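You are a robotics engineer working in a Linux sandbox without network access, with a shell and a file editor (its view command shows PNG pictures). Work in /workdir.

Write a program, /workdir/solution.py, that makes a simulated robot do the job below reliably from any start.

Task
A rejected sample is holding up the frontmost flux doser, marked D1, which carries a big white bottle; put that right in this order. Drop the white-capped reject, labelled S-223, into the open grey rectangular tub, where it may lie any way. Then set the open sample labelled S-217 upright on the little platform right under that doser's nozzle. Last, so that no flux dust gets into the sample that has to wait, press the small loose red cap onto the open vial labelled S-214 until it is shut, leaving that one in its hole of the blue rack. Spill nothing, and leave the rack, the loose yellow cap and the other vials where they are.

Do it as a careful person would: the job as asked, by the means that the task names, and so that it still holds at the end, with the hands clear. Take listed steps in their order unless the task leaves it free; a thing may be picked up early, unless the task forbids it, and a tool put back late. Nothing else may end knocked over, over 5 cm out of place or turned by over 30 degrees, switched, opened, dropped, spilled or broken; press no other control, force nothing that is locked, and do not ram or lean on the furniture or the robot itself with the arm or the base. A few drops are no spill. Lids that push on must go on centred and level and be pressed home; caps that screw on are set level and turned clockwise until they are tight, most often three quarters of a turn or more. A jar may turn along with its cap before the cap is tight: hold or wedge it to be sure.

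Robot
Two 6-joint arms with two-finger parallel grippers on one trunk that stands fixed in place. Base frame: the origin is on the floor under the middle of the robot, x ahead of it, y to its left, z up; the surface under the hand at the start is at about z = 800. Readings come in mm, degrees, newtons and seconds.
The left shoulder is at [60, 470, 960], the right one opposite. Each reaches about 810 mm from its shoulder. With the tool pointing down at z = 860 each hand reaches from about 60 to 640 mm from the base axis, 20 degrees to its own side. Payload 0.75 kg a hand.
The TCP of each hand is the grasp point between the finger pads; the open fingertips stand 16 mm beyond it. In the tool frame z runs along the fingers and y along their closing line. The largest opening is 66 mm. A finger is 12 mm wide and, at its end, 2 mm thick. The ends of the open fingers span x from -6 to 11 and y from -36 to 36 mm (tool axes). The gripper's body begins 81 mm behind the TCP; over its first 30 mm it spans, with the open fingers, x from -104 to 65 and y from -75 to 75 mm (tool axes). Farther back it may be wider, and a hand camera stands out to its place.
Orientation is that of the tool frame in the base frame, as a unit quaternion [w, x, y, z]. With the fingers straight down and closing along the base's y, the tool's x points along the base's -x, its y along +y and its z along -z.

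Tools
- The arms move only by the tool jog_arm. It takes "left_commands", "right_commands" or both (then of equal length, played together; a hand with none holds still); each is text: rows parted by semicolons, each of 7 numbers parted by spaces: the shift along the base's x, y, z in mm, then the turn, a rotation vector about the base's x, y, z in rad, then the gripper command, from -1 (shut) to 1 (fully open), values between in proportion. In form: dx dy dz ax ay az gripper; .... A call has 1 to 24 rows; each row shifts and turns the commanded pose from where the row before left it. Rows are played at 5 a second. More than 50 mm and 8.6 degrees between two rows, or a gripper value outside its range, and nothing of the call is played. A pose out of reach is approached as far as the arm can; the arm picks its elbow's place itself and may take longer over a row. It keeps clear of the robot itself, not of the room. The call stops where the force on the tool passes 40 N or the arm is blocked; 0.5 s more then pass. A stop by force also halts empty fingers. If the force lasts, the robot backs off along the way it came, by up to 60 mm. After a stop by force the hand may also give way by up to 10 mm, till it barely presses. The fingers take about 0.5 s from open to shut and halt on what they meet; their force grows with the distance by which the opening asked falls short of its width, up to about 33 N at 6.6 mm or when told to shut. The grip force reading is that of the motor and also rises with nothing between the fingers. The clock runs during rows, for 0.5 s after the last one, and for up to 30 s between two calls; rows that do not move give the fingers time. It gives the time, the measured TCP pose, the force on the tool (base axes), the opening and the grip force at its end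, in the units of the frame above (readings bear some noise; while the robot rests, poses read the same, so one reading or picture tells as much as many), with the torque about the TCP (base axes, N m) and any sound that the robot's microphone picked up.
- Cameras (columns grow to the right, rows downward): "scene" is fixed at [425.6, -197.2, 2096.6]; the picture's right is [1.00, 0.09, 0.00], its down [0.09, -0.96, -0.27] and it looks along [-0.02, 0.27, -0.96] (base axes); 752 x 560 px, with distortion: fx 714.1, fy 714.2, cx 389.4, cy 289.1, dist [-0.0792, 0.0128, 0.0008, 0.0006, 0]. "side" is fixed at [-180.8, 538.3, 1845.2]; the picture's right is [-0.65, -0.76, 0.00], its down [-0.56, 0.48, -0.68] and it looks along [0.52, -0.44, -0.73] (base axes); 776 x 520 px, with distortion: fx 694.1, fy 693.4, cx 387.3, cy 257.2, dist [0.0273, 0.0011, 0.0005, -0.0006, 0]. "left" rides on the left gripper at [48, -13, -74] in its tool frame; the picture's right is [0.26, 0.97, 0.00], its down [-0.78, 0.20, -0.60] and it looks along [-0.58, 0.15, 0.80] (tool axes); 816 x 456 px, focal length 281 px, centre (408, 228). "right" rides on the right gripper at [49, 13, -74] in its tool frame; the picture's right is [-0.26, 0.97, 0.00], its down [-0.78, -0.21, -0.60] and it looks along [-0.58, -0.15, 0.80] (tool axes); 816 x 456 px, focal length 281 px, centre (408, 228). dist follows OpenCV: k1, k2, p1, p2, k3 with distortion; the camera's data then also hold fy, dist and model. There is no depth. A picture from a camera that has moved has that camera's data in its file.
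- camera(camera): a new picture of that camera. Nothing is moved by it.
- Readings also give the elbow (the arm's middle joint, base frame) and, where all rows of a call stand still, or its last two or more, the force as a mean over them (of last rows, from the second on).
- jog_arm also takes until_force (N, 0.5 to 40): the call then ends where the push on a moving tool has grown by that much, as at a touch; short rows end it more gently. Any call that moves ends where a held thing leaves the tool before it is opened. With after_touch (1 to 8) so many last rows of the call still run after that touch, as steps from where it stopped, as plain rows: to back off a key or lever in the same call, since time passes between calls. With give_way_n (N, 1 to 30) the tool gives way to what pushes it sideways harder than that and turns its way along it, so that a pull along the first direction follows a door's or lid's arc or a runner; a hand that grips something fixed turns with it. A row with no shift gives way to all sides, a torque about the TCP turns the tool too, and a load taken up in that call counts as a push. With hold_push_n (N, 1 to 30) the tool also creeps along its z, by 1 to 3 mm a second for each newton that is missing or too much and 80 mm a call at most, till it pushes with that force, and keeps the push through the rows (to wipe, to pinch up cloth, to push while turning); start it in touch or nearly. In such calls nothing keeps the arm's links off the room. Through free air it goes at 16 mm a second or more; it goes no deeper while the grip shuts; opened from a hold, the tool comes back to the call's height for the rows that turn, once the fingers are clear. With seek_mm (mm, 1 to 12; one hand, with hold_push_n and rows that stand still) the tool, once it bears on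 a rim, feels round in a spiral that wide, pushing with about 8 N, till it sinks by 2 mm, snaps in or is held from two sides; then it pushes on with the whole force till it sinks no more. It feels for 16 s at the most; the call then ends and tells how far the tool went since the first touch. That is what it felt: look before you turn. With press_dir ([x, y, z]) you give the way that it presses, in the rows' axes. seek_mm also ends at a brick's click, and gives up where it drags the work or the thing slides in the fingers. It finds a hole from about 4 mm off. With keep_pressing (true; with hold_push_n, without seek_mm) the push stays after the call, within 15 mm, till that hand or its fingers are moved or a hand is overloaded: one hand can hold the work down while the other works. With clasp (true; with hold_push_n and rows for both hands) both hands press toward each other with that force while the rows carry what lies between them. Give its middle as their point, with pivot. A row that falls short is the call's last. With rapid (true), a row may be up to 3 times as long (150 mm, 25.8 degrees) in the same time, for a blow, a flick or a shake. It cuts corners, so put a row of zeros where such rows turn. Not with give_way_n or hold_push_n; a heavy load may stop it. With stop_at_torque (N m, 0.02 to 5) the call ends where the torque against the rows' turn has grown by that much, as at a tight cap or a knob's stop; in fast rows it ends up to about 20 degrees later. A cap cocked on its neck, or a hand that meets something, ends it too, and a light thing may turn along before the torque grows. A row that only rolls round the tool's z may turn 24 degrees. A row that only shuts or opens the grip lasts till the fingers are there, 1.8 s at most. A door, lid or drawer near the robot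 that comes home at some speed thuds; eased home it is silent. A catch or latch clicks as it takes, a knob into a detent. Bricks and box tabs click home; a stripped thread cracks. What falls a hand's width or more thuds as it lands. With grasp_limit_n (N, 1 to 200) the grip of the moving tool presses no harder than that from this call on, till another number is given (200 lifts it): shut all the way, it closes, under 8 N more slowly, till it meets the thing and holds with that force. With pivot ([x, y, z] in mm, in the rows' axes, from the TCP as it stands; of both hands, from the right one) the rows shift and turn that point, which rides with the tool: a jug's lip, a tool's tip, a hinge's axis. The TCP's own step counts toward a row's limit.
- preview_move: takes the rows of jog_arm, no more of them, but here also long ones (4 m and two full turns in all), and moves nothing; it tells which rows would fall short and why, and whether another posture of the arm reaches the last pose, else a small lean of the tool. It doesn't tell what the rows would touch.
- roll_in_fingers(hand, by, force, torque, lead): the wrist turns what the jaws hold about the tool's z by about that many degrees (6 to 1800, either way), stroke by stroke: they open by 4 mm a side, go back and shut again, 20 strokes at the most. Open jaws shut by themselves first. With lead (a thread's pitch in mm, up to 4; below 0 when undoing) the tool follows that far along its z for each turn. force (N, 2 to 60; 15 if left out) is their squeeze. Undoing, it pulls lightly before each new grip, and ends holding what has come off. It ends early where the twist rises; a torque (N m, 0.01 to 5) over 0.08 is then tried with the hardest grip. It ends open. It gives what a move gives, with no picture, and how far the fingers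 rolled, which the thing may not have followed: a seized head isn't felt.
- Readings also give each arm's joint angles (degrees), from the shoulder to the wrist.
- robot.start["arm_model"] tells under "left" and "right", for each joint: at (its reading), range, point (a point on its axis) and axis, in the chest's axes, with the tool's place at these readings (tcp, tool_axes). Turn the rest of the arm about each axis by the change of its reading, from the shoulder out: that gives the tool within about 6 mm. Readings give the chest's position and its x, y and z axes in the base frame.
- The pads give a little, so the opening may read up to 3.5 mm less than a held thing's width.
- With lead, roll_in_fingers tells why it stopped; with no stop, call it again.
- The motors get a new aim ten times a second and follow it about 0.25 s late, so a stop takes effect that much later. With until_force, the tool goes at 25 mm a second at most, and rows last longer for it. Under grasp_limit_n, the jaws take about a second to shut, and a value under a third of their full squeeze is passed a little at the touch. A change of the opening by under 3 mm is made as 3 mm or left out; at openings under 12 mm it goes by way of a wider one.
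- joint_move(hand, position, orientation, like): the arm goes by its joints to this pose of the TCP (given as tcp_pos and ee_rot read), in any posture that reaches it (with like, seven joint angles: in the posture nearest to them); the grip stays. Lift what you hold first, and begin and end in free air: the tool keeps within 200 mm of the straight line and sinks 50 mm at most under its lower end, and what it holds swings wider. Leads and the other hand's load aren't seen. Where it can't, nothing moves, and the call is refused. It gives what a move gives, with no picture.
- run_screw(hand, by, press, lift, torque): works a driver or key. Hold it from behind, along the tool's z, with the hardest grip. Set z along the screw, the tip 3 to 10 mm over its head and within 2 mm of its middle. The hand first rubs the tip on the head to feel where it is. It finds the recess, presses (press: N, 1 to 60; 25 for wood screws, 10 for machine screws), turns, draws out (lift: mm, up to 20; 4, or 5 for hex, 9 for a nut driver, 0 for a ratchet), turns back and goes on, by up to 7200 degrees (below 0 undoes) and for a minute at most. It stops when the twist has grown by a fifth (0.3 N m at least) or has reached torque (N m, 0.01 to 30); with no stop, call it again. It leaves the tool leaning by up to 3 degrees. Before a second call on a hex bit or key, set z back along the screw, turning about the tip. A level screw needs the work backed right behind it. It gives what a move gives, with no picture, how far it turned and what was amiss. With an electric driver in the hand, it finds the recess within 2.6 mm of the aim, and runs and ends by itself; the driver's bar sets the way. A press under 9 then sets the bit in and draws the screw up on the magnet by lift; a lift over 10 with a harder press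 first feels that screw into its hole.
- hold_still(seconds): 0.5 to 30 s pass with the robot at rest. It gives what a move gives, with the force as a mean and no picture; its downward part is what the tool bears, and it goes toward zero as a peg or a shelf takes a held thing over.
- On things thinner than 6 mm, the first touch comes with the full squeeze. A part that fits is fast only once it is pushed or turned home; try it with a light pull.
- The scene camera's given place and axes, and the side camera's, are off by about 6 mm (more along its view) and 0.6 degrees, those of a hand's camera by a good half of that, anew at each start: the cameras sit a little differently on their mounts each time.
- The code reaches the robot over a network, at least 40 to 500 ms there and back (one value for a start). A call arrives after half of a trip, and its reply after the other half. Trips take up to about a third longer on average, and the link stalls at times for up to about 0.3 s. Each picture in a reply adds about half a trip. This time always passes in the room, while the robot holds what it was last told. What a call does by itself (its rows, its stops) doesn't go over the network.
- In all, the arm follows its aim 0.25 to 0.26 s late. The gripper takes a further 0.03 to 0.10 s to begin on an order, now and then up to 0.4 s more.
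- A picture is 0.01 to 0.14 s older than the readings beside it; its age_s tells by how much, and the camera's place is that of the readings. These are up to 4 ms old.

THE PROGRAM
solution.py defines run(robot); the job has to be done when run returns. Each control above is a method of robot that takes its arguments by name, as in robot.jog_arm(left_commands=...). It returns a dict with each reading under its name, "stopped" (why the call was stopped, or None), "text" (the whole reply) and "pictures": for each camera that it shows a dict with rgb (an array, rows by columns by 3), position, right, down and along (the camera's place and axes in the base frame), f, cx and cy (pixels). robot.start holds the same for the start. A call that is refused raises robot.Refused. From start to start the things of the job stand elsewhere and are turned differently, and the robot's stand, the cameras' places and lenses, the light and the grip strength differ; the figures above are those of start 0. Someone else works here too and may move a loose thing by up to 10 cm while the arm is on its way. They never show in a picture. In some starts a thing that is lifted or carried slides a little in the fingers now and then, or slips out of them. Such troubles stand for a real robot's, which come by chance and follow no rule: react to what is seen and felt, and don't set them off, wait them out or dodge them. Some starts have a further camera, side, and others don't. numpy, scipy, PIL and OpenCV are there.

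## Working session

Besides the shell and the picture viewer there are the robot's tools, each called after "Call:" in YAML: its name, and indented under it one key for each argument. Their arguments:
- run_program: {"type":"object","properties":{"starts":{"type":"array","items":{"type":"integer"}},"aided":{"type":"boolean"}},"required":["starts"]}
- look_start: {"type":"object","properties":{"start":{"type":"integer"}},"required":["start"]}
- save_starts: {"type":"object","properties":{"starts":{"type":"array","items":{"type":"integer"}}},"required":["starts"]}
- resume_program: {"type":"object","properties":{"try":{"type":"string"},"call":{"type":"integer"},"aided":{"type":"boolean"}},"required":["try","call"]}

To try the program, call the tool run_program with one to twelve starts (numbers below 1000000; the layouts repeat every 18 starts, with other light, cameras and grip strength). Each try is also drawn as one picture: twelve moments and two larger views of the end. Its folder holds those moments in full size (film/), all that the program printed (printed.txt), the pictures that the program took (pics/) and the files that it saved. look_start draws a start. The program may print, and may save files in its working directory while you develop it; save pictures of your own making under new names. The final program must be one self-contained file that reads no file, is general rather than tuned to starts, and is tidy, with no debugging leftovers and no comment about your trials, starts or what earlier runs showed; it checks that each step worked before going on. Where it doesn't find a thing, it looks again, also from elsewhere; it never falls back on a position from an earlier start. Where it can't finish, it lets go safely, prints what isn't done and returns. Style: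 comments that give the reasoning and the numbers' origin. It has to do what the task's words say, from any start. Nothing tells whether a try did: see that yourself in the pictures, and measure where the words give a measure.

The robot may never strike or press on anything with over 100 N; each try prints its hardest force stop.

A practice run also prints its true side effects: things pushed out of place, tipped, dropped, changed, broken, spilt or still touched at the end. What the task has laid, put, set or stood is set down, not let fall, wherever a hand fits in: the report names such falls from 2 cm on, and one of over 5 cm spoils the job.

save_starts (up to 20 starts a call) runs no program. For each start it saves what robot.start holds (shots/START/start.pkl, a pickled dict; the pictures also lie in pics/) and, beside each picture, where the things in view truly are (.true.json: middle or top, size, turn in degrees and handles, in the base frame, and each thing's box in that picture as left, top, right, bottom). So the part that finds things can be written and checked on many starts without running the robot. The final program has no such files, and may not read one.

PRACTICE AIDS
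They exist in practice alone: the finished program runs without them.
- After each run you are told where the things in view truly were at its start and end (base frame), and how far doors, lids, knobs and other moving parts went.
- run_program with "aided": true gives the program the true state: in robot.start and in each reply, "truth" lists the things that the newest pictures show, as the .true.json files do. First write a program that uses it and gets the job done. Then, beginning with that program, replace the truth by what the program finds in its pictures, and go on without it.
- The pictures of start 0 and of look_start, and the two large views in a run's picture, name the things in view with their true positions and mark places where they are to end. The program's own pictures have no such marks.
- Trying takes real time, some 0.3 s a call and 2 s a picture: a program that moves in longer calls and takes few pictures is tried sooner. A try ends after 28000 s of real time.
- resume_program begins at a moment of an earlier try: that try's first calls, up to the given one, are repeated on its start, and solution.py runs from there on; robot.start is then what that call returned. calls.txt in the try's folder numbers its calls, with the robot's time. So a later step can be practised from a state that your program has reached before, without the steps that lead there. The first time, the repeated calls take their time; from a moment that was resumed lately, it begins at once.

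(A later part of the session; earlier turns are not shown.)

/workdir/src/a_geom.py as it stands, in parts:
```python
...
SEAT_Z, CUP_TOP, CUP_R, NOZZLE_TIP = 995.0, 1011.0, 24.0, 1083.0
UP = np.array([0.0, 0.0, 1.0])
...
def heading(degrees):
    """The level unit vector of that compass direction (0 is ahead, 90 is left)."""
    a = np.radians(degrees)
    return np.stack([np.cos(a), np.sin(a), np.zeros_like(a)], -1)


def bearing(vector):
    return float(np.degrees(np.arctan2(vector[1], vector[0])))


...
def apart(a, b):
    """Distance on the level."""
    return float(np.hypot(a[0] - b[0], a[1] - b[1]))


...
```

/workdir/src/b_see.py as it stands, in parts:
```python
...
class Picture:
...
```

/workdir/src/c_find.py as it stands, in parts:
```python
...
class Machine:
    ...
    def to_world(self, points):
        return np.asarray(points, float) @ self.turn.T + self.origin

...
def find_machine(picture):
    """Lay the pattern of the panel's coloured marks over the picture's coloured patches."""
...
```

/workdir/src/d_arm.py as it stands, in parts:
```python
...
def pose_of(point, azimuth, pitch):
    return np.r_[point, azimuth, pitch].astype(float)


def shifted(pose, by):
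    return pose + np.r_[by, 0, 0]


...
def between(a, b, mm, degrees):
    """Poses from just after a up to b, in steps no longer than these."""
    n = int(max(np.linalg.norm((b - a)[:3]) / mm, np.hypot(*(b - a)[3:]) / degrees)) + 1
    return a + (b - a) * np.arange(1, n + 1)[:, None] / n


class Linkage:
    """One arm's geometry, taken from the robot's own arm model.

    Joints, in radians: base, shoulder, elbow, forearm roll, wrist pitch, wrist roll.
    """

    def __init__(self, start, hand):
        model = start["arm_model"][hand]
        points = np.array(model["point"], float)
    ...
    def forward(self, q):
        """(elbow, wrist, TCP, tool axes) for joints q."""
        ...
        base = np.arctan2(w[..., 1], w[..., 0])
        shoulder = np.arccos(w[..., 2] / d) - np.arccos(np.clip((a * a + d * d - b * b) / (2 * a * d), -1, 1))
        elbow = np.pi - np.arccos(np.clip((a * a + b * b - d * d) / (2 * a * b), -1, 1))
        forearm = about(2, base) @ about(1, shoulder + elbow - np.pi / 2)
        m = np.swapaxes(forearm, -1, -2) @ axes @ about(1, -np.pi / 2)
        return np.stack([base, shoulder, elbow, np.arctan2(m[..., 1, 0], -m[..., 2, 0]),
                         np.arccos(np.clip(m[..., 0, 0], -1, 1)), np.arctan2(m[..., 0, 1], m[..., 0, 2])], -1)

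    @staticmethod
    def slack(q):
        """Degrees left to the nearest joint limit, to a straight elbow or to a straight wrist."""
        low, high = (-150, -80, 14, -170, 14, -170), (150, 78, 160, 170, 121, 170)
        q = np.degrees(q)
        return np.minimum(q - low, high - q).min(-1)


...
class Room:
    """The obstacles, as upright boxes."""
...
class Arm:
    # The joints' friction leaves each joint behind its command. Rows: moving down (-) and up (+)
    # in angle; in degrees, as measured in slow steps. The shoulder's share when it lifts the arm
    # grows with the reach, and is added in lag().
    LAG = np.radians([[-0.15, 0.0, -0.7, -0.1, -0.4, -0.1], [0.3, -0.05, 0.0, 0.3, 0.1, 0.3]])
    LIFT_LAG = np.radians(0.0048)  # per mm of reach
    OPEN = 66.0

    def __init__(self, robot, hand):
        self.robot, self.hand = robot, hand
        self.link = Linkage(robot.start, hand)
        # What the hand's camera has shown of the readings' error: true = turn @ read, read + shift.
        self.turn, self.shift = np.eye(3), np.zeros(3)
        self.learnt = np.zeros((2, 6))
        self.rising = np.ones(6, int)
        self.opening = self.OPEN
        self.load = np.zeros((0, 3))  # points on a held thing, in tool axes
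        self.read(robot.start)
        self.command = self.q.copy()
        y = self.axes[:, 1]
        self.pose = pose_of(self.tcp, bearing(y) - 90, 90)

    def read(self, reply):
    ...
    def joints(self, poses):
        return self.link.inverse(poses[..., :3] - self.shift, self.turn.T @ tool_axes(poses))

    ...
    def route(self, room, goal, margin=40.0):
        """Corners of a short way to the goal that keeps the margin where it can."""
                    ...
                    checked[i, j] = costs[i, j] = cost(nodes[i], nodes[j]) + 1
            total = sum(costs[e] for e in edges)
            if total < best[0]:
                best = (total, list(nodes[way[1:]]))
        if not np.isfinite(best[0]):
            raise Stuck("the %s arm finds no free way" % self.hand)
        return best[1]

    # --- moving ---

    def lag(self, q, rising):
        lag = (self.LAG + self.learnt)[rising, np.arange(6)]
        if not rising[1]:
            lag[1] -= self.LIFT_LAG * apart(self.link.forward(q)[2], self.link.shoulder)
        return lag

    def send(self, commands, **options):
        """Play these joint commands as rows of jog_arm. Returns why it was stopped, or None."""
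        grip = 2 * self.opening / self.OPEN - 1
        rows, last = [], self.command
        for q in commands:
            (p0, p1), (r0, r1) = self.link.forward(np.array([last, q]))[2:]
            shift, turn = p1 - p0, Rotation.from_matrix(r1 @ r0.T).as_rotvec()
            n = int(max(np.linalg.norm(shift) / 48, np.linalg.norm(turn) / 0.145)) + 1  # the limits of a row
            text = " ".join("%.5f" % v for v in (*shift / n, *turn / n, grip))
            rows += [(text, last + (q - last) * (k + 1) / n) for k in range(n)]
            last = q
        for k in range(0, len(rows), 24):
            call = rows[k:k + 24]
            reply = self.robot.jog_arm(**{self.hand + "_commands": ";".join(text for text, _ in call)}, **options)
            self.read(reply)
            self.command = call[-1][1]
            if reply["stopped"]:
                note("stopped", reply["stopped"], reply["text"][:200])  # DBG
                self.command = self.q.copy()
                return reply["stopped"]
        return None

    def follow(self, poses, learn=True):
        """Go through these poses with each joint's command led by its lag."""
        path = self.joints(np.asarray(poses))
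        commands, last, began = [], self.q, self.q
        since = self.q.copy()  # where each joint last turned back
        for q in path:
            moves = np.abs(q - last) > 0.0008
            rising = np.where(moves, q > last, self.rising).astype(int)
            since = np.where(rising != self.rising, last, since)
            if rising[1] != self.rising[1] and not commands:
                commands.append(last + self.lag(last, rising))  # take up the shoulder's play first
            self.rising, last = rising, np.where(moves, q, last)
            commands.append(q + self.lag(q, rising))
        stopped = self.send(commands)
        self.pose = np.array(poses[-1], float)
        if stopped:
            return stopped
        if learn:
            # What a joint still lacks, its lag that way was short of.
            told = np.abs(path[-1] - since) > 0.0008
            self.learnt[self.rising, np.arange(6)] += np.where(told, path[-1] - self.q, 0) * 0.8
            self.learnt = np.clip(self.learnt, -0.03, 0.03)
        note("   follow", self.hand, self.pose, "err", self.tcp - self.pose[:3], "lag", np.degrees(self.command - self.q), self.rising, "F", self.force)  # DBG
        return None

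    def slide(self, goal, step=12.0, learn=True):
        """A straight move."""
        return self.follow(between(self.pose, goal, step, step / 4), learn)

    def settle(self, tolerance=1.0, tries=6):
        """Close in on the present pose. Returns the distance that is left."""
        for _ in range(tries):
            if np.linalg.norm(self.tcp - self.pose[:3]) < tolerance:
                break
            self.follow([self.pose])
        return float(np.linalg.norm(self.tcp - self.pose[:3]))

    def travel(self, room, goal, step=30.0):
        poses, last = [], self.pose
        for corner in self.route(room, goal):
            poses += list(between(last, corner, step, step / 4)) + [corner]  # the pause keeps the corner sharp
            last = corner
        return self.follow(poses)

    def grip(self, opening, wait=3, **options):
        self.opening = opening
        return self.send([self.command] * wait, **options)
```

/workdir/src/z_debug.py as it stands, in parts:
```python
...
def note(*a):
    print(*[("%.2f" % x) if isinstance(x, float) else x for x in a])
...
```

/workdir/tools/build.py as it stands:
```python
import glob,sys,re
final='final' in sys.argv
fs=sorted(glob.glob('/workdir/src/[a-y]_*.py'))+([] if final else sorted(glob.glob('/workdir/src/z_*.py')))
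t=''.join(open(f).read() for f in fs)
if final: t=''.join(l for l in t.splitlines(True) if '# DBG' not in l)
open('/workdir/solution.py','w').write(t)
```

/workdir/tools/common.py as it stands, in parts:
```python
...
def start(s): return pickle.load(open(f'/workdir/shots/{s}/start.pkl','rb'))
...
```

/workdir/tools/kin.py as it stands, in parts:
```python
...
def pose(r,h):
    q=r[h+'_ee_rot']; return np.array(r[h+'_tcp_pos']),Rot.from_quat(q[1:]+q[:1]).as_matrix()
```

```bash
cd /workdir && python3 - <<'E'
t=open('src/d_arm.py').read()
i=t.index('    # --- moving ---')
t=t[:i]+'''    # --- moving ---

    def lag(self, q, rising):
        lag = (self.LAG + self.learnt)[rising, np.arange(6)]
        if not rising[1]:
            lag[1] -= self.LIFT_LAG * apart(self.link.forward(q)[2], self.link.shoulder)
        return lag

    def rows(self, commands):
        """These joint commands as rows of jog_arm, each with the command that it ends at."""
        rows, last = [], self.command
        for q in commands:
            (p0, p1), (r0, r1) = self.link.forward(np.array([last, q]))[2:]
            shift, turn = p1 - p0, Rotation.from_matrix(r1 @ r0.T).as_rotvec()
            n = int(max(np.linalg.norm(shift) / 48, np.linalg.norm(turn) / 0.145)) + 1  # the limits of a row
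            text = " ".join("%.5f" % v for v in (*shift / n, *turn / n, 2 * self.opening / self.OPEN - 1))
            rows += [(text, last + (q - last) * (k + 1) / n) for k in range(n)]
            last = q
        return rows

    def send(self, commands, **options):
        """Play these joint commands. Returns why the robot stopped early, or None."""
        rows = self.rows(commands)
        for k in range(0, len(rows), 24):
            call = rows[k:k + 24]
            reply = self.robot.jog_arm(**{self.hand + "_commands": ";".join(text for text, _ in call)}, **options)
            self.read(reply)
            self.command = call[-1][1]
            if reply["stopped"] or "out of reach" in reply["text"]:
                note("stopped", reply["stopped"], [l for l in reply["text"].splitlines() if "reach" in l or "stop" in l])  # DBG
                # The robot has changed its command; the next free move shows by how much.
                self.command, self.unsure = self.q + self.resting(self.q), True
                return reply["stopped"] or "out of reach"
        return None

    def resting(self, q):
        """The lag in the middle of the friction's band, where the joints do not creep."""
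        return (self.lag(q, np.zeros(6, int)) + self.lag(q, np.ones(6, int))) / 2

    def drive(self, path, learn=True):
        """Go through these joint angles with each joint's command led by its lag."""
        commands, last, rising = [], self.q, self.rising
        command, since = self.command, self.q  # since: where each joint last turned back
        for q in path:
            moves = np.abs(q - last) > 0.0004
            now = np.where(moves, q > last, rising).astype(int)
            since = np.where(now != rising, last, since)
            if moves[1] and abs((last + self.lag(last, now) - command)[1]) > 0.012:
                # Take up the shoulder's wide band before the other joints set off.
                commands.append(np.r_[command[0], (last + self.lag(last, now))[1], command[2:]])
            rising, last = now, np.where(moves, q, last)
            command = np.where(moves, q + self.lag(q, rising), command)
            commands.append(command)
        # The arm follows 0.25 s late and then swings in; after that the shoulder is eased.
        eased = np.r_[command[0], (last + self.resting(last))[1], command[2:]]
        self.rising = rising
        stopped = self.send(commands + [command, command, eased])
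        if learn and not stopped:
            short = np.where(np.abs(last - since) > 0.0004, last - self.q, 0)
            if self.unsure:
                self.command, self.unsure = self.command - (last - self.q), False
            else:
                self.learnt[rising, np.arange(6)] += 0.7 * short
                self.learnt = np.clip(self.learnt, -0.02, 0.02)
        return stopped

    def follow(self, poses, learn=True):
        self.pose = np.array(poses[-1], float)
        stopped = self.drive(self.joints(np.asarray(poses)), learn)
        note("   follow", self.hand, self.pose, "err", self.tcp - self.pose[:3], self.rising)  # DBG
        return stopped

    def slide(self, goal, step=12.0, learn=True):
        """A straight move that slows down at its end."""
        return self.follow(eased(self.pose, goal, step), learn)

    def settle(self, tolerance=1.0, tries=8):
        """Close in on the present pose. Returns the distance that is left.

        Base and shoulder move smoothly, but the other joints stick and then jump by half a
        degree. So the wrist stays as it is, and the elbow moves only where it has to.
        """
        for _ in range(tries):
            miss = self.pose[:3] - self.tcp
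            if np.linalg.norm(miss) < tolerance:
                break
            levers = self.link.levers(self.q)
            step = np.linalg.lstsq(levers[:, :2], miss, rcond=None)[0]
            if np.linalg.norm(miss - levers[:, :2] @ step) > 0.85 * tolerance:
                step = np.linalg.solve(levers[:, :3], miss)
            self.drive([self.q + np.pad(step, (0, 6 - len(step)))])
            note("      trim", len(step), "err", self.tcp - self.pose[:3])  # DBG
        return float(np.linalg.norm(self.tcp - self.pose[:3]))

    def travel(self, room, goal, step=30.0):
        poses, last = [], self.pose
        for corner in self.route(room, goal):
            poses += list(eased(last, corner, step))  # slowing down keeps the corner sharp
            last = corner
        return self.follow(poses)

    def grip(self, opening, wait=3, **options):
        self.opening = opening
        return self.send([self.command] * wait, **options)
'''
t=t.replace('''class Linkage:''','''def eased(a, b, mm):
    """Like between, with the last step split in three that get shorter."""
    poses = np.r_[[a], between(a, b, mm, mm / 4)]
    return np.r_[poses[1:-1], b + (poses[-2] - b) * np.array([[0.4], [0.12], [0]])]


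class Linkage:''')
t=t.replace('''    @staticmethod
    def slack''','''    def levers(self, q):
        """The TCP's shift per radian of each joint, as columns."""
        return (self.forward(q + np.eye(6) * 1e-5)[2] - self.forward(q)[2]).T * 1e5

    @staticmethod
    def slack''')
t=t.replace("self.command = self.q.copy()\n        y =","self.command, self.unsure = self.q.copy(), False\n        y =")
t=t.replace("(150, 78, 160, 170, 121, 170)","(150, 78, 138, 170, 121, 170)")
t=t.replace("[[-0.15, 0.0, -0.7, -0.1, -0.4, -0.1], [0.3, -0.05, 0.0, 0.3, 0.1, 0.3]]","[[-0.05, 0.0, -0.6, -0.15, -0.25, 0.0], [0.15, -0.1, -0.1, 0.15, 0.1, 0.15]]")
open('src/d_arm.py','w').write(t)
E
cat > src/y_main.py <<'E'


def run(robot):
    np.set_printoptions(precision=1)
    scene = Picture(robot.start["pictures"]["scene"])
    m = find_machine(scene); room = Room(m)
    rng=np.random.default_rng(1)
    a = Arm(robot,'left')
    az=25;P=25
    g=pose_of(m.to_world([0,0,SEAT_Z+38])-heading(az)*3,az,P)
    a.travel(room,shifted(g,-heading(az+15)*110+UP*10)+[0,0,0,10,0])
    b = Arm(robot,'right')
    b.travel(room,pose_of([420,-200,960],35,90))
    for arm in (a,b):
        p0=arm.pose.copy()
        for k in range(12):
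            arm.slide(shifted(p0,rng.uniform(-12,12,3)))
            e=arm.settle()
            if k%4==0:
                t=arm.tcp; arm.read(robot.hold_still(seconds=3)); note('creep',arm.tcp-t)
        note(np.degrees(arm.learnt))
E
python3 tools/build.py
```

```text
(no output)
```

Call:
run_program:
  starts: [9]
  aided: true

```text
start 9: the program ran to its end; ended at 243 s after 123 calls; force stops 0; side effects: none; picture: runs/010_start9/film.png
truly, at the start (base frame, mm): rejected sample vial middle [706.0, 320.0, 1026.0], turned -90.0 degrees; reject tub middle [381.0, 31.0, 856.0], turned 42.0 degrees; sample vial middle [294.0, 177.0, 831.0], turned -43.0 degrees; first doser stand top [706.0, 320.0, 995.0], turned -90.0 degrees; sample vial middle [423.0, -172.0, 835.0], turned -90.0 degrees; front mixer cup middle [481.0, 433.0, 1206.0], turned to 0.0 degrees (shut 0.0, open 360.0); front mixer clamp middle [471.0, 434.0, 1268.0], turned to 0.0 degrees (shut 0.0, open 155.0); front clamp shoe middle [471.0, 453.0, 1273.0], slid to -0.0 (shut 0.0, open 4.0); jar lid middle [437.0, -475.0, 859.0], turned -90.0 degrees; jar lid middle [437.0, -390.0, 859.0], turned -90.0 degrees; limestone jar middle [437.0, -475.0, 831.0], turned -90.0 degrees; iron ore jar middle [437.0, -390.0, 831.0], turned -90.0 degrees; vial cap middle [423.0, -256.0, 865.0], turned -90.0 degrees; vial cap middle [350.0, -300.0, 804.0], turned -90.0 degrees; dosed sample vial middle [423.0, -256.0, 835.0], turned -90.0 degrees; sample spoon middle [472.0, -565.0, 807.0], turned 0.0 degrees
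truly, at the end (base frame, mm): rejected sample vial middle [706.0, 320.0, 1026.0], turned -90.0 degrees; reject tub middle [381.0, 31.0, 856.0], turned 42.0 degrees; sample vial middle [294.0, 177.0, 831.0], turned -43.0 degrees; first doser stand top [706.0, 320.0, 995.0], turned -90.0 degrees; sample vial middle [423.0, -172.0, 835.0], turned -90.0 degrees; vial cap middle [706.0, 320.0, 1056.0], turned -90.0 degrees; vial cap middle [423.0, -256.0, 865.0], turned -90.0 degrees; blank vial middle [465.0, -214.0, 835.0], turned -90.0 degrees; dosed sample vial middle [423.0, -256.0, 835.0], turned -90.0 degrees; blank vial middle [465.0, -172.0, 835.0], turned -90.0 degrees; small vial rack middle [444.0, -235.0, 821.0], turned -90.0 degrees; vial cap middle [350.0, -300.0, 804.0], turned -90.0 degrees; rear mixer button middle [529.0, -74.0, 856.0], slid to -0.0 (shut 0.0, open 4.0); steel sample cup middle [572.0, -190.0, 820.0], turned -90.0 degrees; jar lid middle [437.0, -390.0, 859.0], turned -90.0 degrees; main switch middle [610.0, 210.0, 859.0], turned to 90.0 degrees (shut 0.0, open 90.0)
truly, parts that move: front mixer cup turns from 0 (shut) to 360 (open) degrees: 0 at the start, 0 to 0 on the way, 0 at the end; front mixer clamp turns from 0 (shut) to 155 (open) degrees: 0 at the start, 0 to 0 on the way, 0 at the end; front clamp shoe slides from 0 (shut) to 4 (open) mm: -0 at the start, -0 to -0 on the way, -0 at the end; main switch turns from 0 (shut) to 90 (open) degrees: 90 at the start, 90 to 90 on the way, 90 at the end; extraction switch turns from 0 (shut) to 60 (open) degrees: 60 at the start, 60 to 60 on the way, 60 at the end; reset switch turns from 0 (shut) to 60 (open) degrees: 60 at the start, 60 to 60 on the way, 60 at the end; doser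 dial turns from 0 (shut) to 135 (open) degrees: 0 at the start, 0 to 0 on the way, 0 at the end; grams dial turns from 0 (shut) to 100 (open) degrees: 0 at the start, 0 to 0 on the way, 0 at the end
 1]
      trim 3 err [-1.3 -1.4 -1.6]
      trim 3 err [-2.5 -0.6 -0.8]
      trim 3 err [0.2 1.3 2.2]
      trim 3 err [-0.3  0.5  1.3]
      trim 2 err [ 0.6 -1.   0.7]
      trim 2 err [-1.  -0.1  0.4]
      trim 2 err [-1.   0.   0.4]
      trim 2 err [-0.3  0.3 -0.1]
creep [0.5 0.6 0.7]
   follow right [ 409.5 -196.6  968.5   35.    90. ] err [0.7 0.8 0.3] [1 1 0 1 1 1]
      trim 3 err [0.3 1.5 2.2]
      trim 3 err [-0.2  0.1  0. ]
   follow right [ 422.2 -205.8  968.2   35.    90. ] err [ 1.6 -1.3 -2.4] [0 1 0 0 1 0]
      trim 2 err [ 1.4 -0.1 -2.4]
      trim 3 err [-1.8  0.4  2.1]
      trim 3 err [-0.5 -0.2  1.1]
      trim 2 err [0.3 0.3 0.5]
   follow right [ 420.2 -199.7  966.1   35.    90. ] err [ 0.7 -0.4  0.5] [1 1 0 0 0 1]
   follow right [ 411.6 -192.3  964.4   35.    90. ] err [ 0.7  0.7 -1.2] [1 0 1 1 0 1]
      trim 3 err [-0.7  0.5  1.5]
      trim 2 err [-1.7 -0.6 -1.3]
      trim 3 err [0.4 1.  1. ]
      trim 3 err [0.9 1.3 1.2]
      trim 3 err [-1.1 -0.3  1.1]
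      trim 3 err [-0.7 -1.5  0.7]
      trim 3 err [-0.6  0.   0. ]
creep [0.2 0.5 0.5]
   follow right [ 426.9 -207.4  967.3   35.    90. ] err [ 0.1 -0.9 -1.7] [0 1 0 0 1 0]
      trim 2 err [ 1.7 -0.4  0.4]
      trim 3 err [-0.4 -0.6 -1.2]
      trim 2 err [-1.3  0.3  0. ]
      trim 3 err [ 1.1  0.2 -0.4]
      trim 3 err [ 0.2 -0.3  1.5]
      trim 2 err [ 0.1 -0.7 -0.9]
      trim 2 err [ 0.1 -0.8 -0.7]
      trim 2 err [ 0.  -0.2  0.2]
   follow right [ 412.6 -210.   968.5   35.    90. ] err [-0.3  0.2 -2.2] [1 0 1 1 0 1]
      trim 2 err [-0.1  0.2  0.1]
   follow right [ 428.7 -191.   959.3   35.    90. ] err [-0.8 -0.5 -1.3] [1 1 0 0 1 1]
      trim 3 err [-0.3 -0.   2.1]
      trim 2 err [-1.1  0.1  2.1]
      trim 2 err [-0.8 -0.  -0.1]
   follow right [ 414.6 -211.8  963.5   35.    90. ] err [-1.3  1.7 -1.7] [0 0 1 1 0 0]
      trim 2 err [ 0.9 -1.5  0.1]
      trim 2 err [-0.8  0.2  0. ]
creep [0.1 0.2 0.4]
   follow right [ 425.3 -191.9  954.8   35.    90. ] err [ 0.8 -0.1 -2.1] [1 1 0 1 1 1]
      trim 2 err [ 0.9 -0.1 -1.4]
      trim 2 err [ 0.4  0.7 -0.9]
      trim 2 err [0.1 0.9 0.1]
   follow right [ 413.2 -196.7  967.3   35.    90. ] err [ 0.  -0.   1.2] [1 0 1 1 1 1]
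      trim 2 err [-0.5 -0.  -0.3]
   follow right [ 431.1 -208.4  959.6   35.    90. ] err [-1.  -1.5 -1.3] [0 1 0 1 0 0]
      trim 3 err [2.6 1.4 1.8]
      trim 3 err [1.6 1.2 1.3]
      trim 3 err [-0.4  0.1  0. ]
[[-0.1  0.2 -0.1  0.1  0.7 -0.2]
 [ 0.   0.5 -0.2 -0.1  0.5 -0. ]]
```

```bash
cd /workdir && cat > tools/trimlog.py <<'E'
import sys,re,glob,numpy as np
f=sorted(glob.glob('/workdir/runs/*'))[-int(sys.argv[1]) if len(sys.argv)>1 else -1]
out=''
for l in open(f+'/printed.txt'):
    m=re.search(r'err \[(.*?)\]',l)
    if m:
        e=np.array(m.group(1).split(),float)
        out+=('\n'+l.split()[1][0]+' ' if 'follow' in l else ' >'+l.split()[1])+'(%.1f %.1f %.1f)'%tuple(e)
    else: out+='\n'+l.rstrip()
print(out)
E
python3 tools/trimlog.py
```

```text
l (-1.1 -1.0 -1.3)
r (-0.7 1.1 3.9)
l (-2.2 0.6 1.5) >3(-1.2 0.2 -0.4) >3(0.6 -0.2 -1.3) >2(0.6 -0.4 -1.0) >2(0.8 -0.6 0.9) >3(-0.1 0.5 2.6) >2(-0.8 -1.7 -1.6) >2(-0.1 0.8 -0.3)
creep [0.2 0.5 0.3]
l (0.8 2.1 2.1) >2(0.2 -0.8 -1.7) >2(1.7 1.8 -1.1) >3(-1.6 0.4 0.4) >3(-1.0 0.6 0.9) >3(0.1 -0.0 3.3) >2(1.9 -1.1 -3.6) >3(0.8 -0.8 0.3) >3(0.4 -0.5 -0.3)
l (-0.5 -0.1 -1.9) >2(-1.1 0.5 0.6) >3(-0.2 0.2 2.0) >2(-0.2 0.3 1.8) >2(0.2 0.6 -0.1)
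l (0.3 1.0 -0.1) >2(0.1 0.3 -0.1)
l (-0.6 1.1 -2.3) >3(0.1 -0.3 -2.7) >2(0.3 -0.8 3.3) >3(-0.6 -0.1 -0.4)
creep [-0.2  0.  -0.7]
l (-0.3 -0.7 0.8) >2(0.0 -0.5 -0.1)
l (-1.3 -0.7 -1.3) >3(-0.9 -1.7 1.6) >2(-0.2 -0.4 0.8)
l (0.3 -0.6 -1.5) >2(1.2 0.7 -0.1) >2(0.1 0.6 -0.1)
l (-1.2 -0.7 -1.5) >3(0.5 -2.3 2.1) >3(0.0 0.1 -2.5) >2(0.1 1.5 -0.5) >2(0.3 0.7 1.8) >2(0.5 -0.1 -2.2) >2(0.7 -0.3 0.6)
creep [ 0.  -0.1  1.1]
l (-0.2 -1.3 0.5) >2(-0.0 2.1 1.1) >2(-0.3 1.0 1.1) >2(0.3 -1.9 0.4) >3(0.5 -1.2 2.0) >3(-0.1 -0.0 0.9)
l (-0.1 0.7 1.7) >2(-0.4 -1.5 2.6) >2(1.2 0.5 0.1) >3(0.7 -0.2 -1.0) >2(1.3 -0.4 2.5) >3(0.6 -0.5 2.5) >3(0.1 -0.6 0.8) >2(0.5 -0.9 -5.8) >2(-0.9 1.0 -1.1)
l (0.1 -0.9 -3.8) >2(-0.1 0.5 -0.3)
[[ 0.2  0.6 -0.6 -0.5  0.1  0.5]
 [ 0.3 -0.1 -0.3 -0.6  0.3  0.7]]
r (0.4 -2.4 -1.1) >3(-1.3 -1.4 -1.6) >3(-2.5 -0.6 -0.8) >3(0.2 1.3 2.2) >3(-0.3 0.5 1.3) >2(0.6 -1.0 0.7) >2(-1.0 -0.1 0.4) >2(-1.0 0.0 0.4) >2(-0.3 0.3 -0.1)
creep [0.5 0.6 0.7]
r (0.7 0.8 0.3) >3(0.3 1.5 2.2) >3(-0.2 0.1 0.0)
r (1.6 -1.3 -2.4) >2(1.4 -0.1 -2.4) >3(-1.8 0.4 2.1) >3(-0.5 -0.2 1.1) >2(0.3 0.3 0.5)
r (0.7 -0.4 0.5)
r (0.7 0.7 -1.2) >3(-0.7 0.5 1.5) >2(-1.7 -0.6 -1.3) >3(0.4 1.0 1.0) >3(0.9 1.3 1.2) >3(-1.1 -0.3 1.1) >3(-0.7 -1.5 0.7) >3(-0.6 0.0 0.0)
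creep [0.2 0.5 0.5]
r (0.1 -0.9 -1.7) >2(1.7 -0.4 0.4) >3(-0.4 -0.6 -1.2) >2(-1.3 0.3 0.0) >3(1.1 0.2 -0.4) >3(0.2 -0.3 1.5) >2(0.1 -0.7 -0.9) >2(0.1 -0.8 -0.7) >2(0.0 -0.2 0.2)
r (-0.3 0.2 -2.2) >2(-0.1 0.2 0.1)
r (-0.8 -0.5 -1.3) >3(-0.3 -0.0 2.1) >2(-1.1 0.1 2.1) >2(-0.8 -0.0 -0.1)
r (-1.3 1.7 -1.7) >2(0.9 -1.5 0.1) >2(-0.8 0.2 0.0)
creep [0.1 0.2 0.4]
r (0.8 -0.1 -2.1) >2(0.9 -0.1 -1.4) >2(0.4 0.7 -0.9) >2(0.1 0.9 0.1)
r (0.0 -0.0 1.2) >2(-0.5 -0.0 -0.3)
r (-1.0 -1.5 -1.3) >3(2.6 1.4 1.8) >3(1.6 1.2 1.3) >3(-0.4 0.1 0.0)
[[-0.1  0.2 -0.1  0.1  0.7 -0.2]
 [ 0.   0.5 -0.2 -0.1  0.5 -0. ]]
```

```bash
cd /workdir && python3 - <<'E'
t=open('src/d_arm.py').read()
t=t.replace('''                commands.append(np.r_[command[0], (last + self.lag(last, now))[1], command[2:]])
''','''                band = np.eye(6)[1] * (last + self.lag(last, now) - command)
                commands += [command + band * share for share in (0.65, 0.9)]
''')
t=t.replace('''        # The arm follows 0.25 s late and then swings in; after that the shoulder is eased.
        eased = np.r_[command[0], (last + self.resting(last))[1], command[2:]]
        self.rising = rising
        stopped = self.send(commands + [command, command, eased])
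''','''        self.rising = rising
        stopped = self.send(commands + [command, command])  # the arm follows late, and swings in
''')
open('src/d_arm.py','w').write(t)
E
python3 tools/build.py
```

```text
(no output)
```

Call:
run_program:
  starts: [9]
  aided: true

```text
start 9: the program ran to its end; ended at 222 s after 125 calls; force stops 0; side effects: none; picture: runs/011_start9/film.png
truly, at the start (base frame, mm): rejected sample vial middle [706.0, 320.0, 1026.0], turned -90.0 degrees; reject tub middle [381.0, 31.0, 856.0], turned 42.0 degrees; sample vial middle [294.0, 177.0, 831.0], turned -43.0 degrees; first doser stand top [706.0, 320.0, 995.0], turned -90.0 degrees; sample vial middle [423.0, -172.0, 835.0], turned -90.0 degrees; front mixer cup middle [481.0, 433.0, 1206.0], turned to 0.0 degrees (shut 0.0, open 360.0); front mixer clamp middle [471.0, 434.0, 1268.0], turned to 0.0 degrees (shut 0.0, open 155.0); front clamp shoe middle [471.0, 453.0, 1273.0], slid to -0.0 (shut 0.0, open 4.0); jar lid middle [437.0, -475.0, 859.0], turned -90.0 degrees; jar lid middle [437.0, -390.0, 859.0], turned -90.0 degrees; limestone jar middle [437.0, -475.0, 831.0], turned -90.0 degrees; iron ore jar middle [437.0, -390.0, 831.0], turned -90.0 degrees; vial cap middle [423.0, -256.0, 865.0], turned -90.0 degrees; vial cap middle [350.0, -300.0, 804.0], turned -90.0 degrees; dosed sample vial middle [423.0, -256.0, 835.0], turned -90.0 degrees; sample spoon middle [472.0, -565.0, 807.0], turned 0.0 degrees
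truly, at the end (base frame, mm): rejected sample vial middle [706.0, 320.0, 1026.0], turned -90.0 degrees; reject tub middle [381.0, 31.0, 856.0], turned 42.0 degrees; sample vial middle [294.0, 177.0, 831.0], turned -43.0 degrees; first doser stand top [706.0, 320.0, 995.0], turned -90.0 degrees; sample vial middle [423.0, -172.0, 835.0], turned -90.0 degrees; vial cap middle [706.0, 320.0, 1056.0], turned -90.0 degrees; vial cap middle [423.0, -256.0, 865.0], turned -90.0 degrees; blank vial middle [465.0, -214.0, 835.0], turned -90.0 degrees; dosed sample vial middle [423.0, -256.0, 835.0], turned -90.0 degrees; blank vial middle [465.0, -172.0, 835.0], turned -90.0 degrees; small vial rack middle [444.0, -235.0, 821.0], turned -90.0 degrees; main switch middle [610.0, 210.0, 859.0], turned to 90.0 degrees (shut 0.0, open 90.0); vial cap middle [350.0, -300.0, 804.0], turned -90.0 degrees; rear mixer button middle [529.0, -74.0, 856.0], slid to -0.0 (shut 0.0, open 4.0); steel sample cup middle [572.0, -190.0, 820.0], turned -90.0 degrees; jar lid middle [437.0, -390.0, 859.0], turned -90.0 degrees
truly, parts that move: front mixer cup turns from 0 (shut) to 360 (open) degrees: 0 at the start, 0 to 0 on the way, 0 at the end; front mixer clamp turns from 0 (shut) to 155 (open) degrees: 0 at the start, 0 to 0 on the way, 0 at the end; front clamp shoe slides from 0 (shut) to 4 (open) mm: -0 at the start, -0 to -0 on the way, -0 at the end; main switch turns from 0 (shut) to 90 (open) degrees: 90 at the start, 90 to 90 on the way, 90 at the end; extraction switch turns from 0 (shut) to 60 (open) degrees: 60 at the start, 60 to 60 on the way, 60 at the end; reset switch turns from 0 (shut) to 60 (open) degrees: 60 at the start, 60 to 60 on the way, 60 at the end; doser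 dial turns from 0 (shut) to 135 (open) degrees: 0 at the start, 0 to 0 on the way, 0 at the end; grams dial turns from 0 (shut) to 100 (open) degrees: 0 at the start, 0 to 0 on the way, 0 at the end
  0.4]
[[ 0.1  1.1 -0.7 -0.3  0.4  0.2]
 [ 0.1  0.2 -0.9 -0.4  0.3  0.6]]
   follow right [ 409.  -199.3  959.    35.    90. ] err [-0.6 -1.7  1.8] [1 0 1 0 0 1]
      trim 3 err [0.  0.2 0.5]
creep [0.4 0.4 0.3]
   follow right [ 409.5 -196.6  968.5   35.    90. ] err [0.7 1.3 0.5] [1 1 0 1 1 1]
      trim 3 err [0.3 1.7 0.9]
      trim 3 err [-0.1  0.  -0.6]
   follow right [ 422.2 -205.8  968.2   35.    90. ] err [0.6 0.6 0.2] [0 1 0 1 1 0]
   follow right [ 420.2 -199.7  966.1   35.    90. ] err [ 0.4 -1.4  1. ] [1 1 0 0 0 1]
      trim 2 err [-0.  -0.3  0.4]
   follow right [ 411.6 -192.3  964.4   35.    90. ] err [-0.8 -0.4 -1.2] [1 0 1 0 0 1]
      trim 2 err [-1.2  0.1 -0.1]
      trim 2 err [-1.2  0.   0.3]
      trim 3 err [ 1.2  0.7 -0.7]
      trim 3 err [-0.7  0.3  2.4]
      trim 2 err [-0.7 -1.1 -0.4]
      trim 3 err [-0.8 -1.2 -0.7]
      trim 3 err [-0.7 -1.1 -0.7]
      trim 3 err [-0.3 -0.7 -0.1]
creep [0.3 0.5 0.4]
   follow right [ 426.9 -207.4  967.3   35.    90. ] err [-0.4  0.5 -0.2] [0 1 0 1 1 0]
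   follow right [ 412.6 -210.   968.5   35.    90. ] err [-0.2  0.9 -0.2] [1 0 1 1 0 1]
   follow right [ 428.7 -191.   959.3   35.    90. ] err [-1.5  1.2 -0.4] [1 1 0 0 1 1]
      trim 2 err [ 0.8 -0.7  3.3]
      trim 2 err [ 2.1  0.4 -2.2]
      trim 3 err [-1.1  0.6 -0.9]
      trim 2 err [ 0.1 -1.2 -0.6]
      trim 2 err [ 0.  -1.2 -0.4]
      trim 2 err [-1.2 -0.9  0.3]
      trim 3 err [2.  2.1 1.6]
      trim 3 err [-0.5  0.7 -1.1]
   follow right [ 414.6 -211.8  963.5   35.    90. ] err [-0.3  0.1  0. ] [0 0 1 0 0 0]
creep [-0.2 -0.5  0.3]
   follow right [ 425.3 -191.9  954.8   35.    90. ] err [-0.5 -0.9  0.3] [1 1 0 0 1 1]
      trim 3 err [-0.7  0.8  0.9]
      trim 2 err [-0.6  0.9  0.9]
      trim 2 err [-0.5  0.9  0.8]
      trim 2 err [ 1.2 -1.  -0.3]
      trim 2 err [-0.2  1.2  0.2]
      trim 2 err [0.6 0.9 0. ]
      trim 3 err [-0.8 -0.4 -1.2]
      trim 2 err [-0.5 -0.8 -0.9]
   follow right [ 413.2 -196.7  967.3   35.    90. ] err [ 2.  -0.   0.5] [1 0 1 1 1 1]
      trim 3 err [-1.  -0.2  0.5]
      trim 3 err [-1.7 -0.3 -1.2]
      trim 3 err [-0.3  0.2  0.8]
   follow right [ 431.1 -208.4  959.6   35.    90. ] err [-1.  -1.5  1. ] [0 1 0 1 0 0]
      trim 3 err [-0.6 -1.3 -1. ]
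      trim 3 err [ 2.1  0.6 -0.2]
      trim 3 err [-0.3 -0.2 -1.1]
      trim 2 err [-1.4 -0.6  1. ]
      trim 3 err [-1.3 -0.4 -0.2]
      trim 3 err [-0.9 -0.3 -0.2]
[[-0.2  0.5 -1.   0.   0.6 -0.1]
 [-0.   0.9 -0.5 -0.1  0.4 -0.2]]
```

```bash
cd /workdir && python3 tools/trimlog.py
```

```text
l (-0.7 -1.6 -1.7)
r (-1.5 0.1 2.8)
l (-2.6 0.2 3.2) >3(-0.9 0.7 -0.5) >3(-0.6 0.7 -0.5) >3(0.4 -2.2 -0.3) >3(-0.9 2.2 -0.5) >3(-0.4 1.5 2.2) >2(-0.3 -0.3 -1.2) >2(0.0 -1.1 1.3) >2(1.6 -0.1 0.3)
creep [ 0.2  0.2 -0.5]
l (-0.3 1.2 1.1) >2(0.2 0.7 1.6) >2(-0.1 -0.3 1.1) >2(-0.2 0.5 1.1) >2(-0.3 -1.0 -0.5) >2(0.0 -1.2 2.1) >2(0.6 0.6 -2.2) >2(0.7 0.4 3.4) >3(0.7 -1.4 -2.9)
l (2.7 -1.9 4.5) >3(0.5 0.3 1.4) >2(-0.7 0.2 -4.9) >3(0.5 -0.8 5.8) >3(0.7 1.4 -4.3) >2(0.0 0.8 -2.2) >2(-0.4 0.6 0.1)
l (-0.6 -1.4 -0.1) >2(-1.3 -1.0 -0.1) >2(-0.2 0.1 -0.0)
l (0.8 -1.4 -0.1) >3(-1.3 0.6 0.3) >3(0.1 -0.8 1.0) >2(0.2 -0.8 0.8) >2(0.2 -0.8 0.6) >2(0.6 -0.5 0.5)
creep [ 0.4  0.1 -0.2]
l (0.1 1.2 0.0) >2(-1.1 -0.3 0.1) >3(0.4 0.4 -0.6)
l (-1.5 0.2 -0.6) >3(-1.2 0.7 -0.3) >3(-1.0 0.7 -0.3) >3(0.5 -0.2 0.5)
l (1.1 0.8 0.1) >2(0.7 1.0 0.8) >2(1.4 -0.0 -4.3) >2(0.5 -0.6 -2.9) >2(0.3 -0.2 2.2) >2(1.0 -0.0 -1.1) >2(-0.2 -1.1 -0.8) >2(-0.1 -1.3 -0.1) >2(0.3 -0.1 0.3)
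l (-0.5 0.7 3.7) >2(0.6 -0.2 1.7) >3(-0.2 0.3 2.7) >2(1.1 -0.6 -4.5) >2(0.4 -0.2 -1.2) >2(0.5 -0.5 0.6)
creep [-0.2 -0.1  1.9]
l (1.8 0.6 0.3) >3(-0.1 0.3 1.5) >2(-1.1 0.5 0.1) >3(-0.3 0.3 0.6)
l (0.8 0.3 -0.3)
l (-0.1 0.1 3.0) >2(0.6 0.7 1.0) >2(0.5 -1.3 -1.8) >2(0.6 1.0 1.2) >2(0.2 -0.4 4.3) >3(-0.8 0.1 0.4)
[[ 0.1  1.1 -0.7 -0.3  0.4  0.2]
 [ 0.1  0.2 -0.9 -0.4  0.3  0.6]]
r (-0.6 -1.7 1.8) >3(0.0 0.2 0.5)
creep [0.4 0.4 0.3]
r (0.7 1.3 0.5) >3(0.3 1.7 0.9) >3(-0.1 0.0 -0.6)
r (0.6 0.6 0.2)
r (0.4 -1.4 1.0) >2(-0.0 -0.3 0.4)
r (-0.8 -0.4 -1.2) >2(-1.2 0.1 -0.1) >2(-1.2 0.0 0.3) >3(1.2 0.7 -0.7) >3(-0.7 0.3 2.4) >2(-0.7 -1.1 -0.4) >3(-0.8 -1.2 -0.7) >3(-0.7 -1.1 -0.7) >3(-0.3 -0.7 -0.1)
creep [0.3 0.5 0.4]
r (-0.4 0.5 -0.2)
r (-0.2 0.9 -0.2)
r (-1.5 1.2 -0.4) >2(0.8 -0.7 3.3) >2(2.1 0.4 -2.2) >3(-1.1 0.6 -0.9) >2(0.1 -1.2 -0.6) >2(0.0 -1.2 -0.4) >2(-1.2 -0.9 0.3) >3(2.0 2.1 1.6) >3(-0.5 0.7 -1.1)
r (-0.3 0.1 0.0)
creep [-0.2 -0.5  0.3]
r (-0.5 -0.9 0.3) >3(-0.7 0.8 0.9) >2(-0.6 0.9 0.9) >2(-0.5 0.9 0.8) >2(1.2 -1.0 -0.3) >2(-0.2 1.2 0.2) >2(0.6 0.9 0.0) >3(-0.8 -0.4 -1.2) >2(-0.5 -0.8 -0.9)
r (2.0 -0.0 0.5) >3(-1.0 -0.2 0.5) >3(-1.7 -0.3 -1.2) >3(-0.3 0.2 0.8)
r (-1.0 -1.5 1.0) >3(-0.6 -1.3 -1.0) >3(2.1 0.6 -0.2) >3(-0.3 -0.2 -1.1) >2(-1.4 -0.6 1.0) >3(-1.3 -0.4 -0.2) >3(-0.9 -0.3 -0.2)
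[[-0.2  0.5 -1.   0.   0.6 -0.1]
 [-0.   0.9 -0.5 -0.1  0.4 -0.2]]
```

```bash
cd /workdir && python3 - <<'E'
t=open('src/d_arm.py').read()
i=t.index('    def settle(');j=t.index('    def travel(')
t=t[:i]+'''    def settle(self, tolerance=1.0, rise=0.0, tries=8):
        """Close in on the present pose, on the level to the tolerance and in height to twice that.

        In small steps the joints stick and then jump by half a degree, but after a run-up of a
        degree or so they land within about 0.5 mm of where they did before. So the three large
        joints repeat the same run-up with a corrected aim, while the wrist stays as it is.
        """
        inward = heading(bearing(self.link.shoulder - self.tcp))
        run_up = inward * 9 + np.cross(UP, inward) * 7 + UP * rise
        for left in range(tries, -1, -1):
            miss = self.pose[:3] - self.tcp
            near = max(np.hypot(miss[0], miss[1]), abs(miss[2]) / 2) < tolerance
            if near or not left:
                return near
            way = miss + run_up * np.array([[0.5], [1], [1], [0.7], [0.45], [0.25], [0.12], [0.04], [0]])
            steps = np.linalg.solve(self.link.levers(self.q)[:, :3], way.T).T
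            self.drive(self.q + np.pad(steps, ((0, 0), (0, 3))))
            note("      trim", 3, "err", self.tcp - self.pose[:3])  # DBG

'''+t[j:]
open('src/d_arm.py','w').write(t)
t=open('src/y_main.py').read()
t=t.replace('e=arm.settle()','e=arm.settle(0.7,0 if arm is a else 6)')
open('src/y_main.py','w').write(t)
E
python3 tools/build.py
```

```text
(no output)
```

Call:
run_program:
  starts: [9]
  aided: true

```text
start 9: the program ran to its end; ended at 312 s after 95 calls; force stops 0; side effects: none; picture: runs/012_start9/film.png
truly, at the start (base frame, mm): rejected sample vial middle [706.0, 320.0, 1026.0], turned -90.0 degrees; reject tub middle [381.0, 31.0, 856.0], turned 42.0 degrees; sample vial middle [294.0, 177.0, 831.0], turned -43.0 degrees; first doser stand top [706.0, 320.0, 995.0], turned -90.0 degrees; sample vial middle [423.0, -172.0, 835.0], turned -90.0 degrees; front mixer cup middle [481.0, 433.0, 1206.0], turned to 0.0 degrees (shut 0.0, open 360.0); front mixer clamp middle [471.0, 434.0, 1268.0], turned to 0.0 degrees (shut 0.0, open 155.0); front clamp shoe middle [471.0, 453.0, 1273.0], slid to -0.0 (shut 0.0, open 4.0); jar lid middle [437.0, -475.0, 859.0], turned -90.0 degrees; jar lid middle [437.0, -390.0, 859.0], turned -90.0 degrees; limestone jar middle [437.0, -475.0, 831.0], turned -90.0 degrees; iron ore jar middle [437.0, -390.0, 831.0], turned -90.0 degrees; vial cap middle [423.0, -256.0, 865.0], turned -90.0 degrees; vial cap middle [350.0, -300.0, 804.0], turned -90.0 degrees; dosed sample vial middle [423.0, -256.0, 835.0], turned -90.0 degrees; sample spoon middle [472.0, -565.0, 807.0], turned 0.0 degrees
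truly, at the end (base frame, mm): rejected sample vial middle [706.0, 320.0, 1026.0], turned -90.0 degrees; reject tub middle [381.0, 31.0, 856.0], turned 42.0 degrees; sample vial middle [294.0, 177.0, 831.0], turned -43.0 degrees; first doser stand top [706.0, 320.0, 995.0], turned -90.0 degrees; sample vial middle [423.0, -172.0, 835.0], turned -90.0 degrees; vial cap middle [706.0, 320.0, 1056.0], turned -90.0 degrees; vial cap middle [423.0, -256.0, 865.0], turned -90.0 degrees; blank vial middle [465.0, -214.0, 835.0], turned -90.0 degrees; dosed sample vial middle [423.0, -256.0, 835.0], turned -90.0 degrees; blank vial middle [465.0, -172.0, 835.0], turned -90.0 degrees; small vial rack middle [444.0, -235.0, 821.0], turned -90.0 degrees; main switch middle [610.0, 210.0, 859.0], turned to 90.0 degrees (shut 0.0, open 90.0); vial cap middle [350.0, -300.0, 804.0], turned -90.0 degrees; rear mixer button middle [529.0, -74.0, 856.0], slid to -0.0 (shut 0.0, open 4.0); steel sample cup middle [572.0, -190.0, 820.0], turned -90.0 degrees; jar lid middle [437.0, -390.0, 859.0], turned -90.0 degrees
truly, parts that move: front mixer cup turns from 0 (shut) to 360 (open) degrees: 0 at the start, 0 to 0 on the way, 0 at the end; front mixer clamp turns from 0 (shut) to 155 (open) degrees: 0 at the start, 0 to 0 on the way, 0 at the end; front clamp shoe slides from 0 (shut) to 4 (open) mm: -0 at the start, -0 to -0 on the way, -0 at the end; main switch turns from 0 (shut) to 90 (open) degrees: 90 at the start, 90 to 90 on the way, 90 at the end; extraction switch turns from 0 (shut) to 60 (open) degrees: 60 at the start, 60 to 60 on the way, 60 at the end; reset switch turns from 0 (shut) to 60 (open) degrees: 60 at the start, 60 to 60 on the way, 60 at the end; doser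 dial turns from 0 (shut) to 135 (open) degrees: 0 at the start, 0 to 0 on the way, 0 at the end; grams dial turns from 0 (shut) to 100 (open) degrees: 0 at the start, 0 to 0 on the way, 0 at the end
5.4  243.9 1054.3   35.    25. ] err [ 0.4 -0.4 -0.6] [0 0 1 0 1 0]
   follow left [ 631.2  242.8 1046.    35.    25. ] err [-0.1 -0.1  1.2] [1 1 0 1 0 0]
   follow left [ 637.4  254.8 1053.    35.    25. ] err [ 1.6  0.4 -1.9] [1 0 0 0 0 1]
      trim 3 err [-0.9 -0.4 -0.1]
      trim 3 err [-1.4  1.  -1.3]
      trim 3 err [0.3 0.2 0.3]
[[ 0.   0.6 -0.9 -0.6  0.2  0.4]
 [ 0.2  0.  -1.1 -0.3  0.5  1. ]]
   follow right [ 409.  -199.3  959.    35.    90. ] err [-1.1 -2.   3.3] [1 0 1 0 0 1]
      trim 3 err [-0.3 -1.2  1.2]
      trim 3 err [-1.3  0.5 -0.4]
      trim 3 err [-0.4  0.5 -1.1]
creep [0.3 0.8 0.2]
   follow right [ 409.5 -196.6  968.5   35.    90. ] err [2.5 1.5 1.5] [1 0 0 1 1 1]
      trim 3 err [ 1.5 -0.6 -0.5]
      trim 3 err [-1.1 -0.3 -1. ]
      trim 3 err [-1.5 -0.5 -0.7]
      trim 3 err [0.1 0.3 1.6]
      trim 3 err [ 0.4  0.2 -1.4]
   follow right [ 422.2 -205.8  968.2   35.    90. ] err [1.3 2.3 1.7] [0 1 0 1 1 0]
      trim 3 err [-0.1 -0.7 -0.5]
      trim 3 err [-1.3 -1.5  0. ]
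      trim 3 err [ 1.7  0.7 -0.9]
      trim 3 err [-0.6 -0.1  1.2]
   follow right [ 420.2 -199.7  966.1   35.    90. ] err [-0.5  0.4  0. ] [1 1 0 0 0 1]
   follow right [ 411.6 -192.3  964.4   35.    90. ] err [ 0.7 -1.3  0.1] [1 0 1 0 0 1]
      trim 3 err [-1.   1.1  0.4]
      trim 3 err [-0.1  0.2 -0.5]
creep [0.3 0.7 0.5]
   follow right [ 426.9 -207.4  967.3   35.    90. ] err [1.1 1.1 0.1] [0 1 0 1 1 0]
      trim 3 err [ 2.5 -0.7 -0.8]
      trim 3 err [-0.5 -0.9  0.4]
      trim 3 err [-0.5 -0.5 -0.4]
   follow right [ 412.6 -210.   968.5   35.    90. ] err [-0.1  0.   0.6] [1 0 1 0 0 1]
   follow right [ 428.7 -191.   959.3   35.    90. ] err [ 0.3  0.4 -0.8] [1 1 0 0 1 1]
   follow right [ 414.6 -211.8  963.5   35.    90. ] err [ 0.5 -0.2 -0.4] [0 0 1 1 0 0]
creep [-0.5 -0.5  0.4]
   follow right [ 425.3 -191.9  954.8   35.    90. ] err [-0.2  0.1  0.1] [1 1 0 1 1 1]
   follow right [ 413.2 -196.7  967.3   35.    90. ] err [-2.1 -2.2  0.5] [1 0 1 1 1 1]
      trim 3 err [-1.1  1.2  0.6]
      trim 3 err [ 2.  -0.4  0.1]
      trim 3 err [-1.1 -0.3  0.1]
      trim 3 err [ 1.  -0.7  0.3]
      trim 3 err [ 1.4  0.9 -0. ]
      trim 3 err [-2.3 -0.3 -1. ]
      trim 3 err [-1.   0.9  0.1]
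      trim 3 err [-0.1 -0.4  0.6]
   follow right [ 431.1 -208.4  959.6   35.    90. ] err [ 1.   1.4 -0.4] [0 1 0 0 0 0]
      trim 3 err [ 0.8 -1.8 -0.3]
      trim 3 err [-0.2 -0.1 -0.4]
[[-0.   0.7 -1.  -0.   0.5 -0. ]
 [ 0.1  0.9 -0.6 -0.   0.5  0. ]]
```

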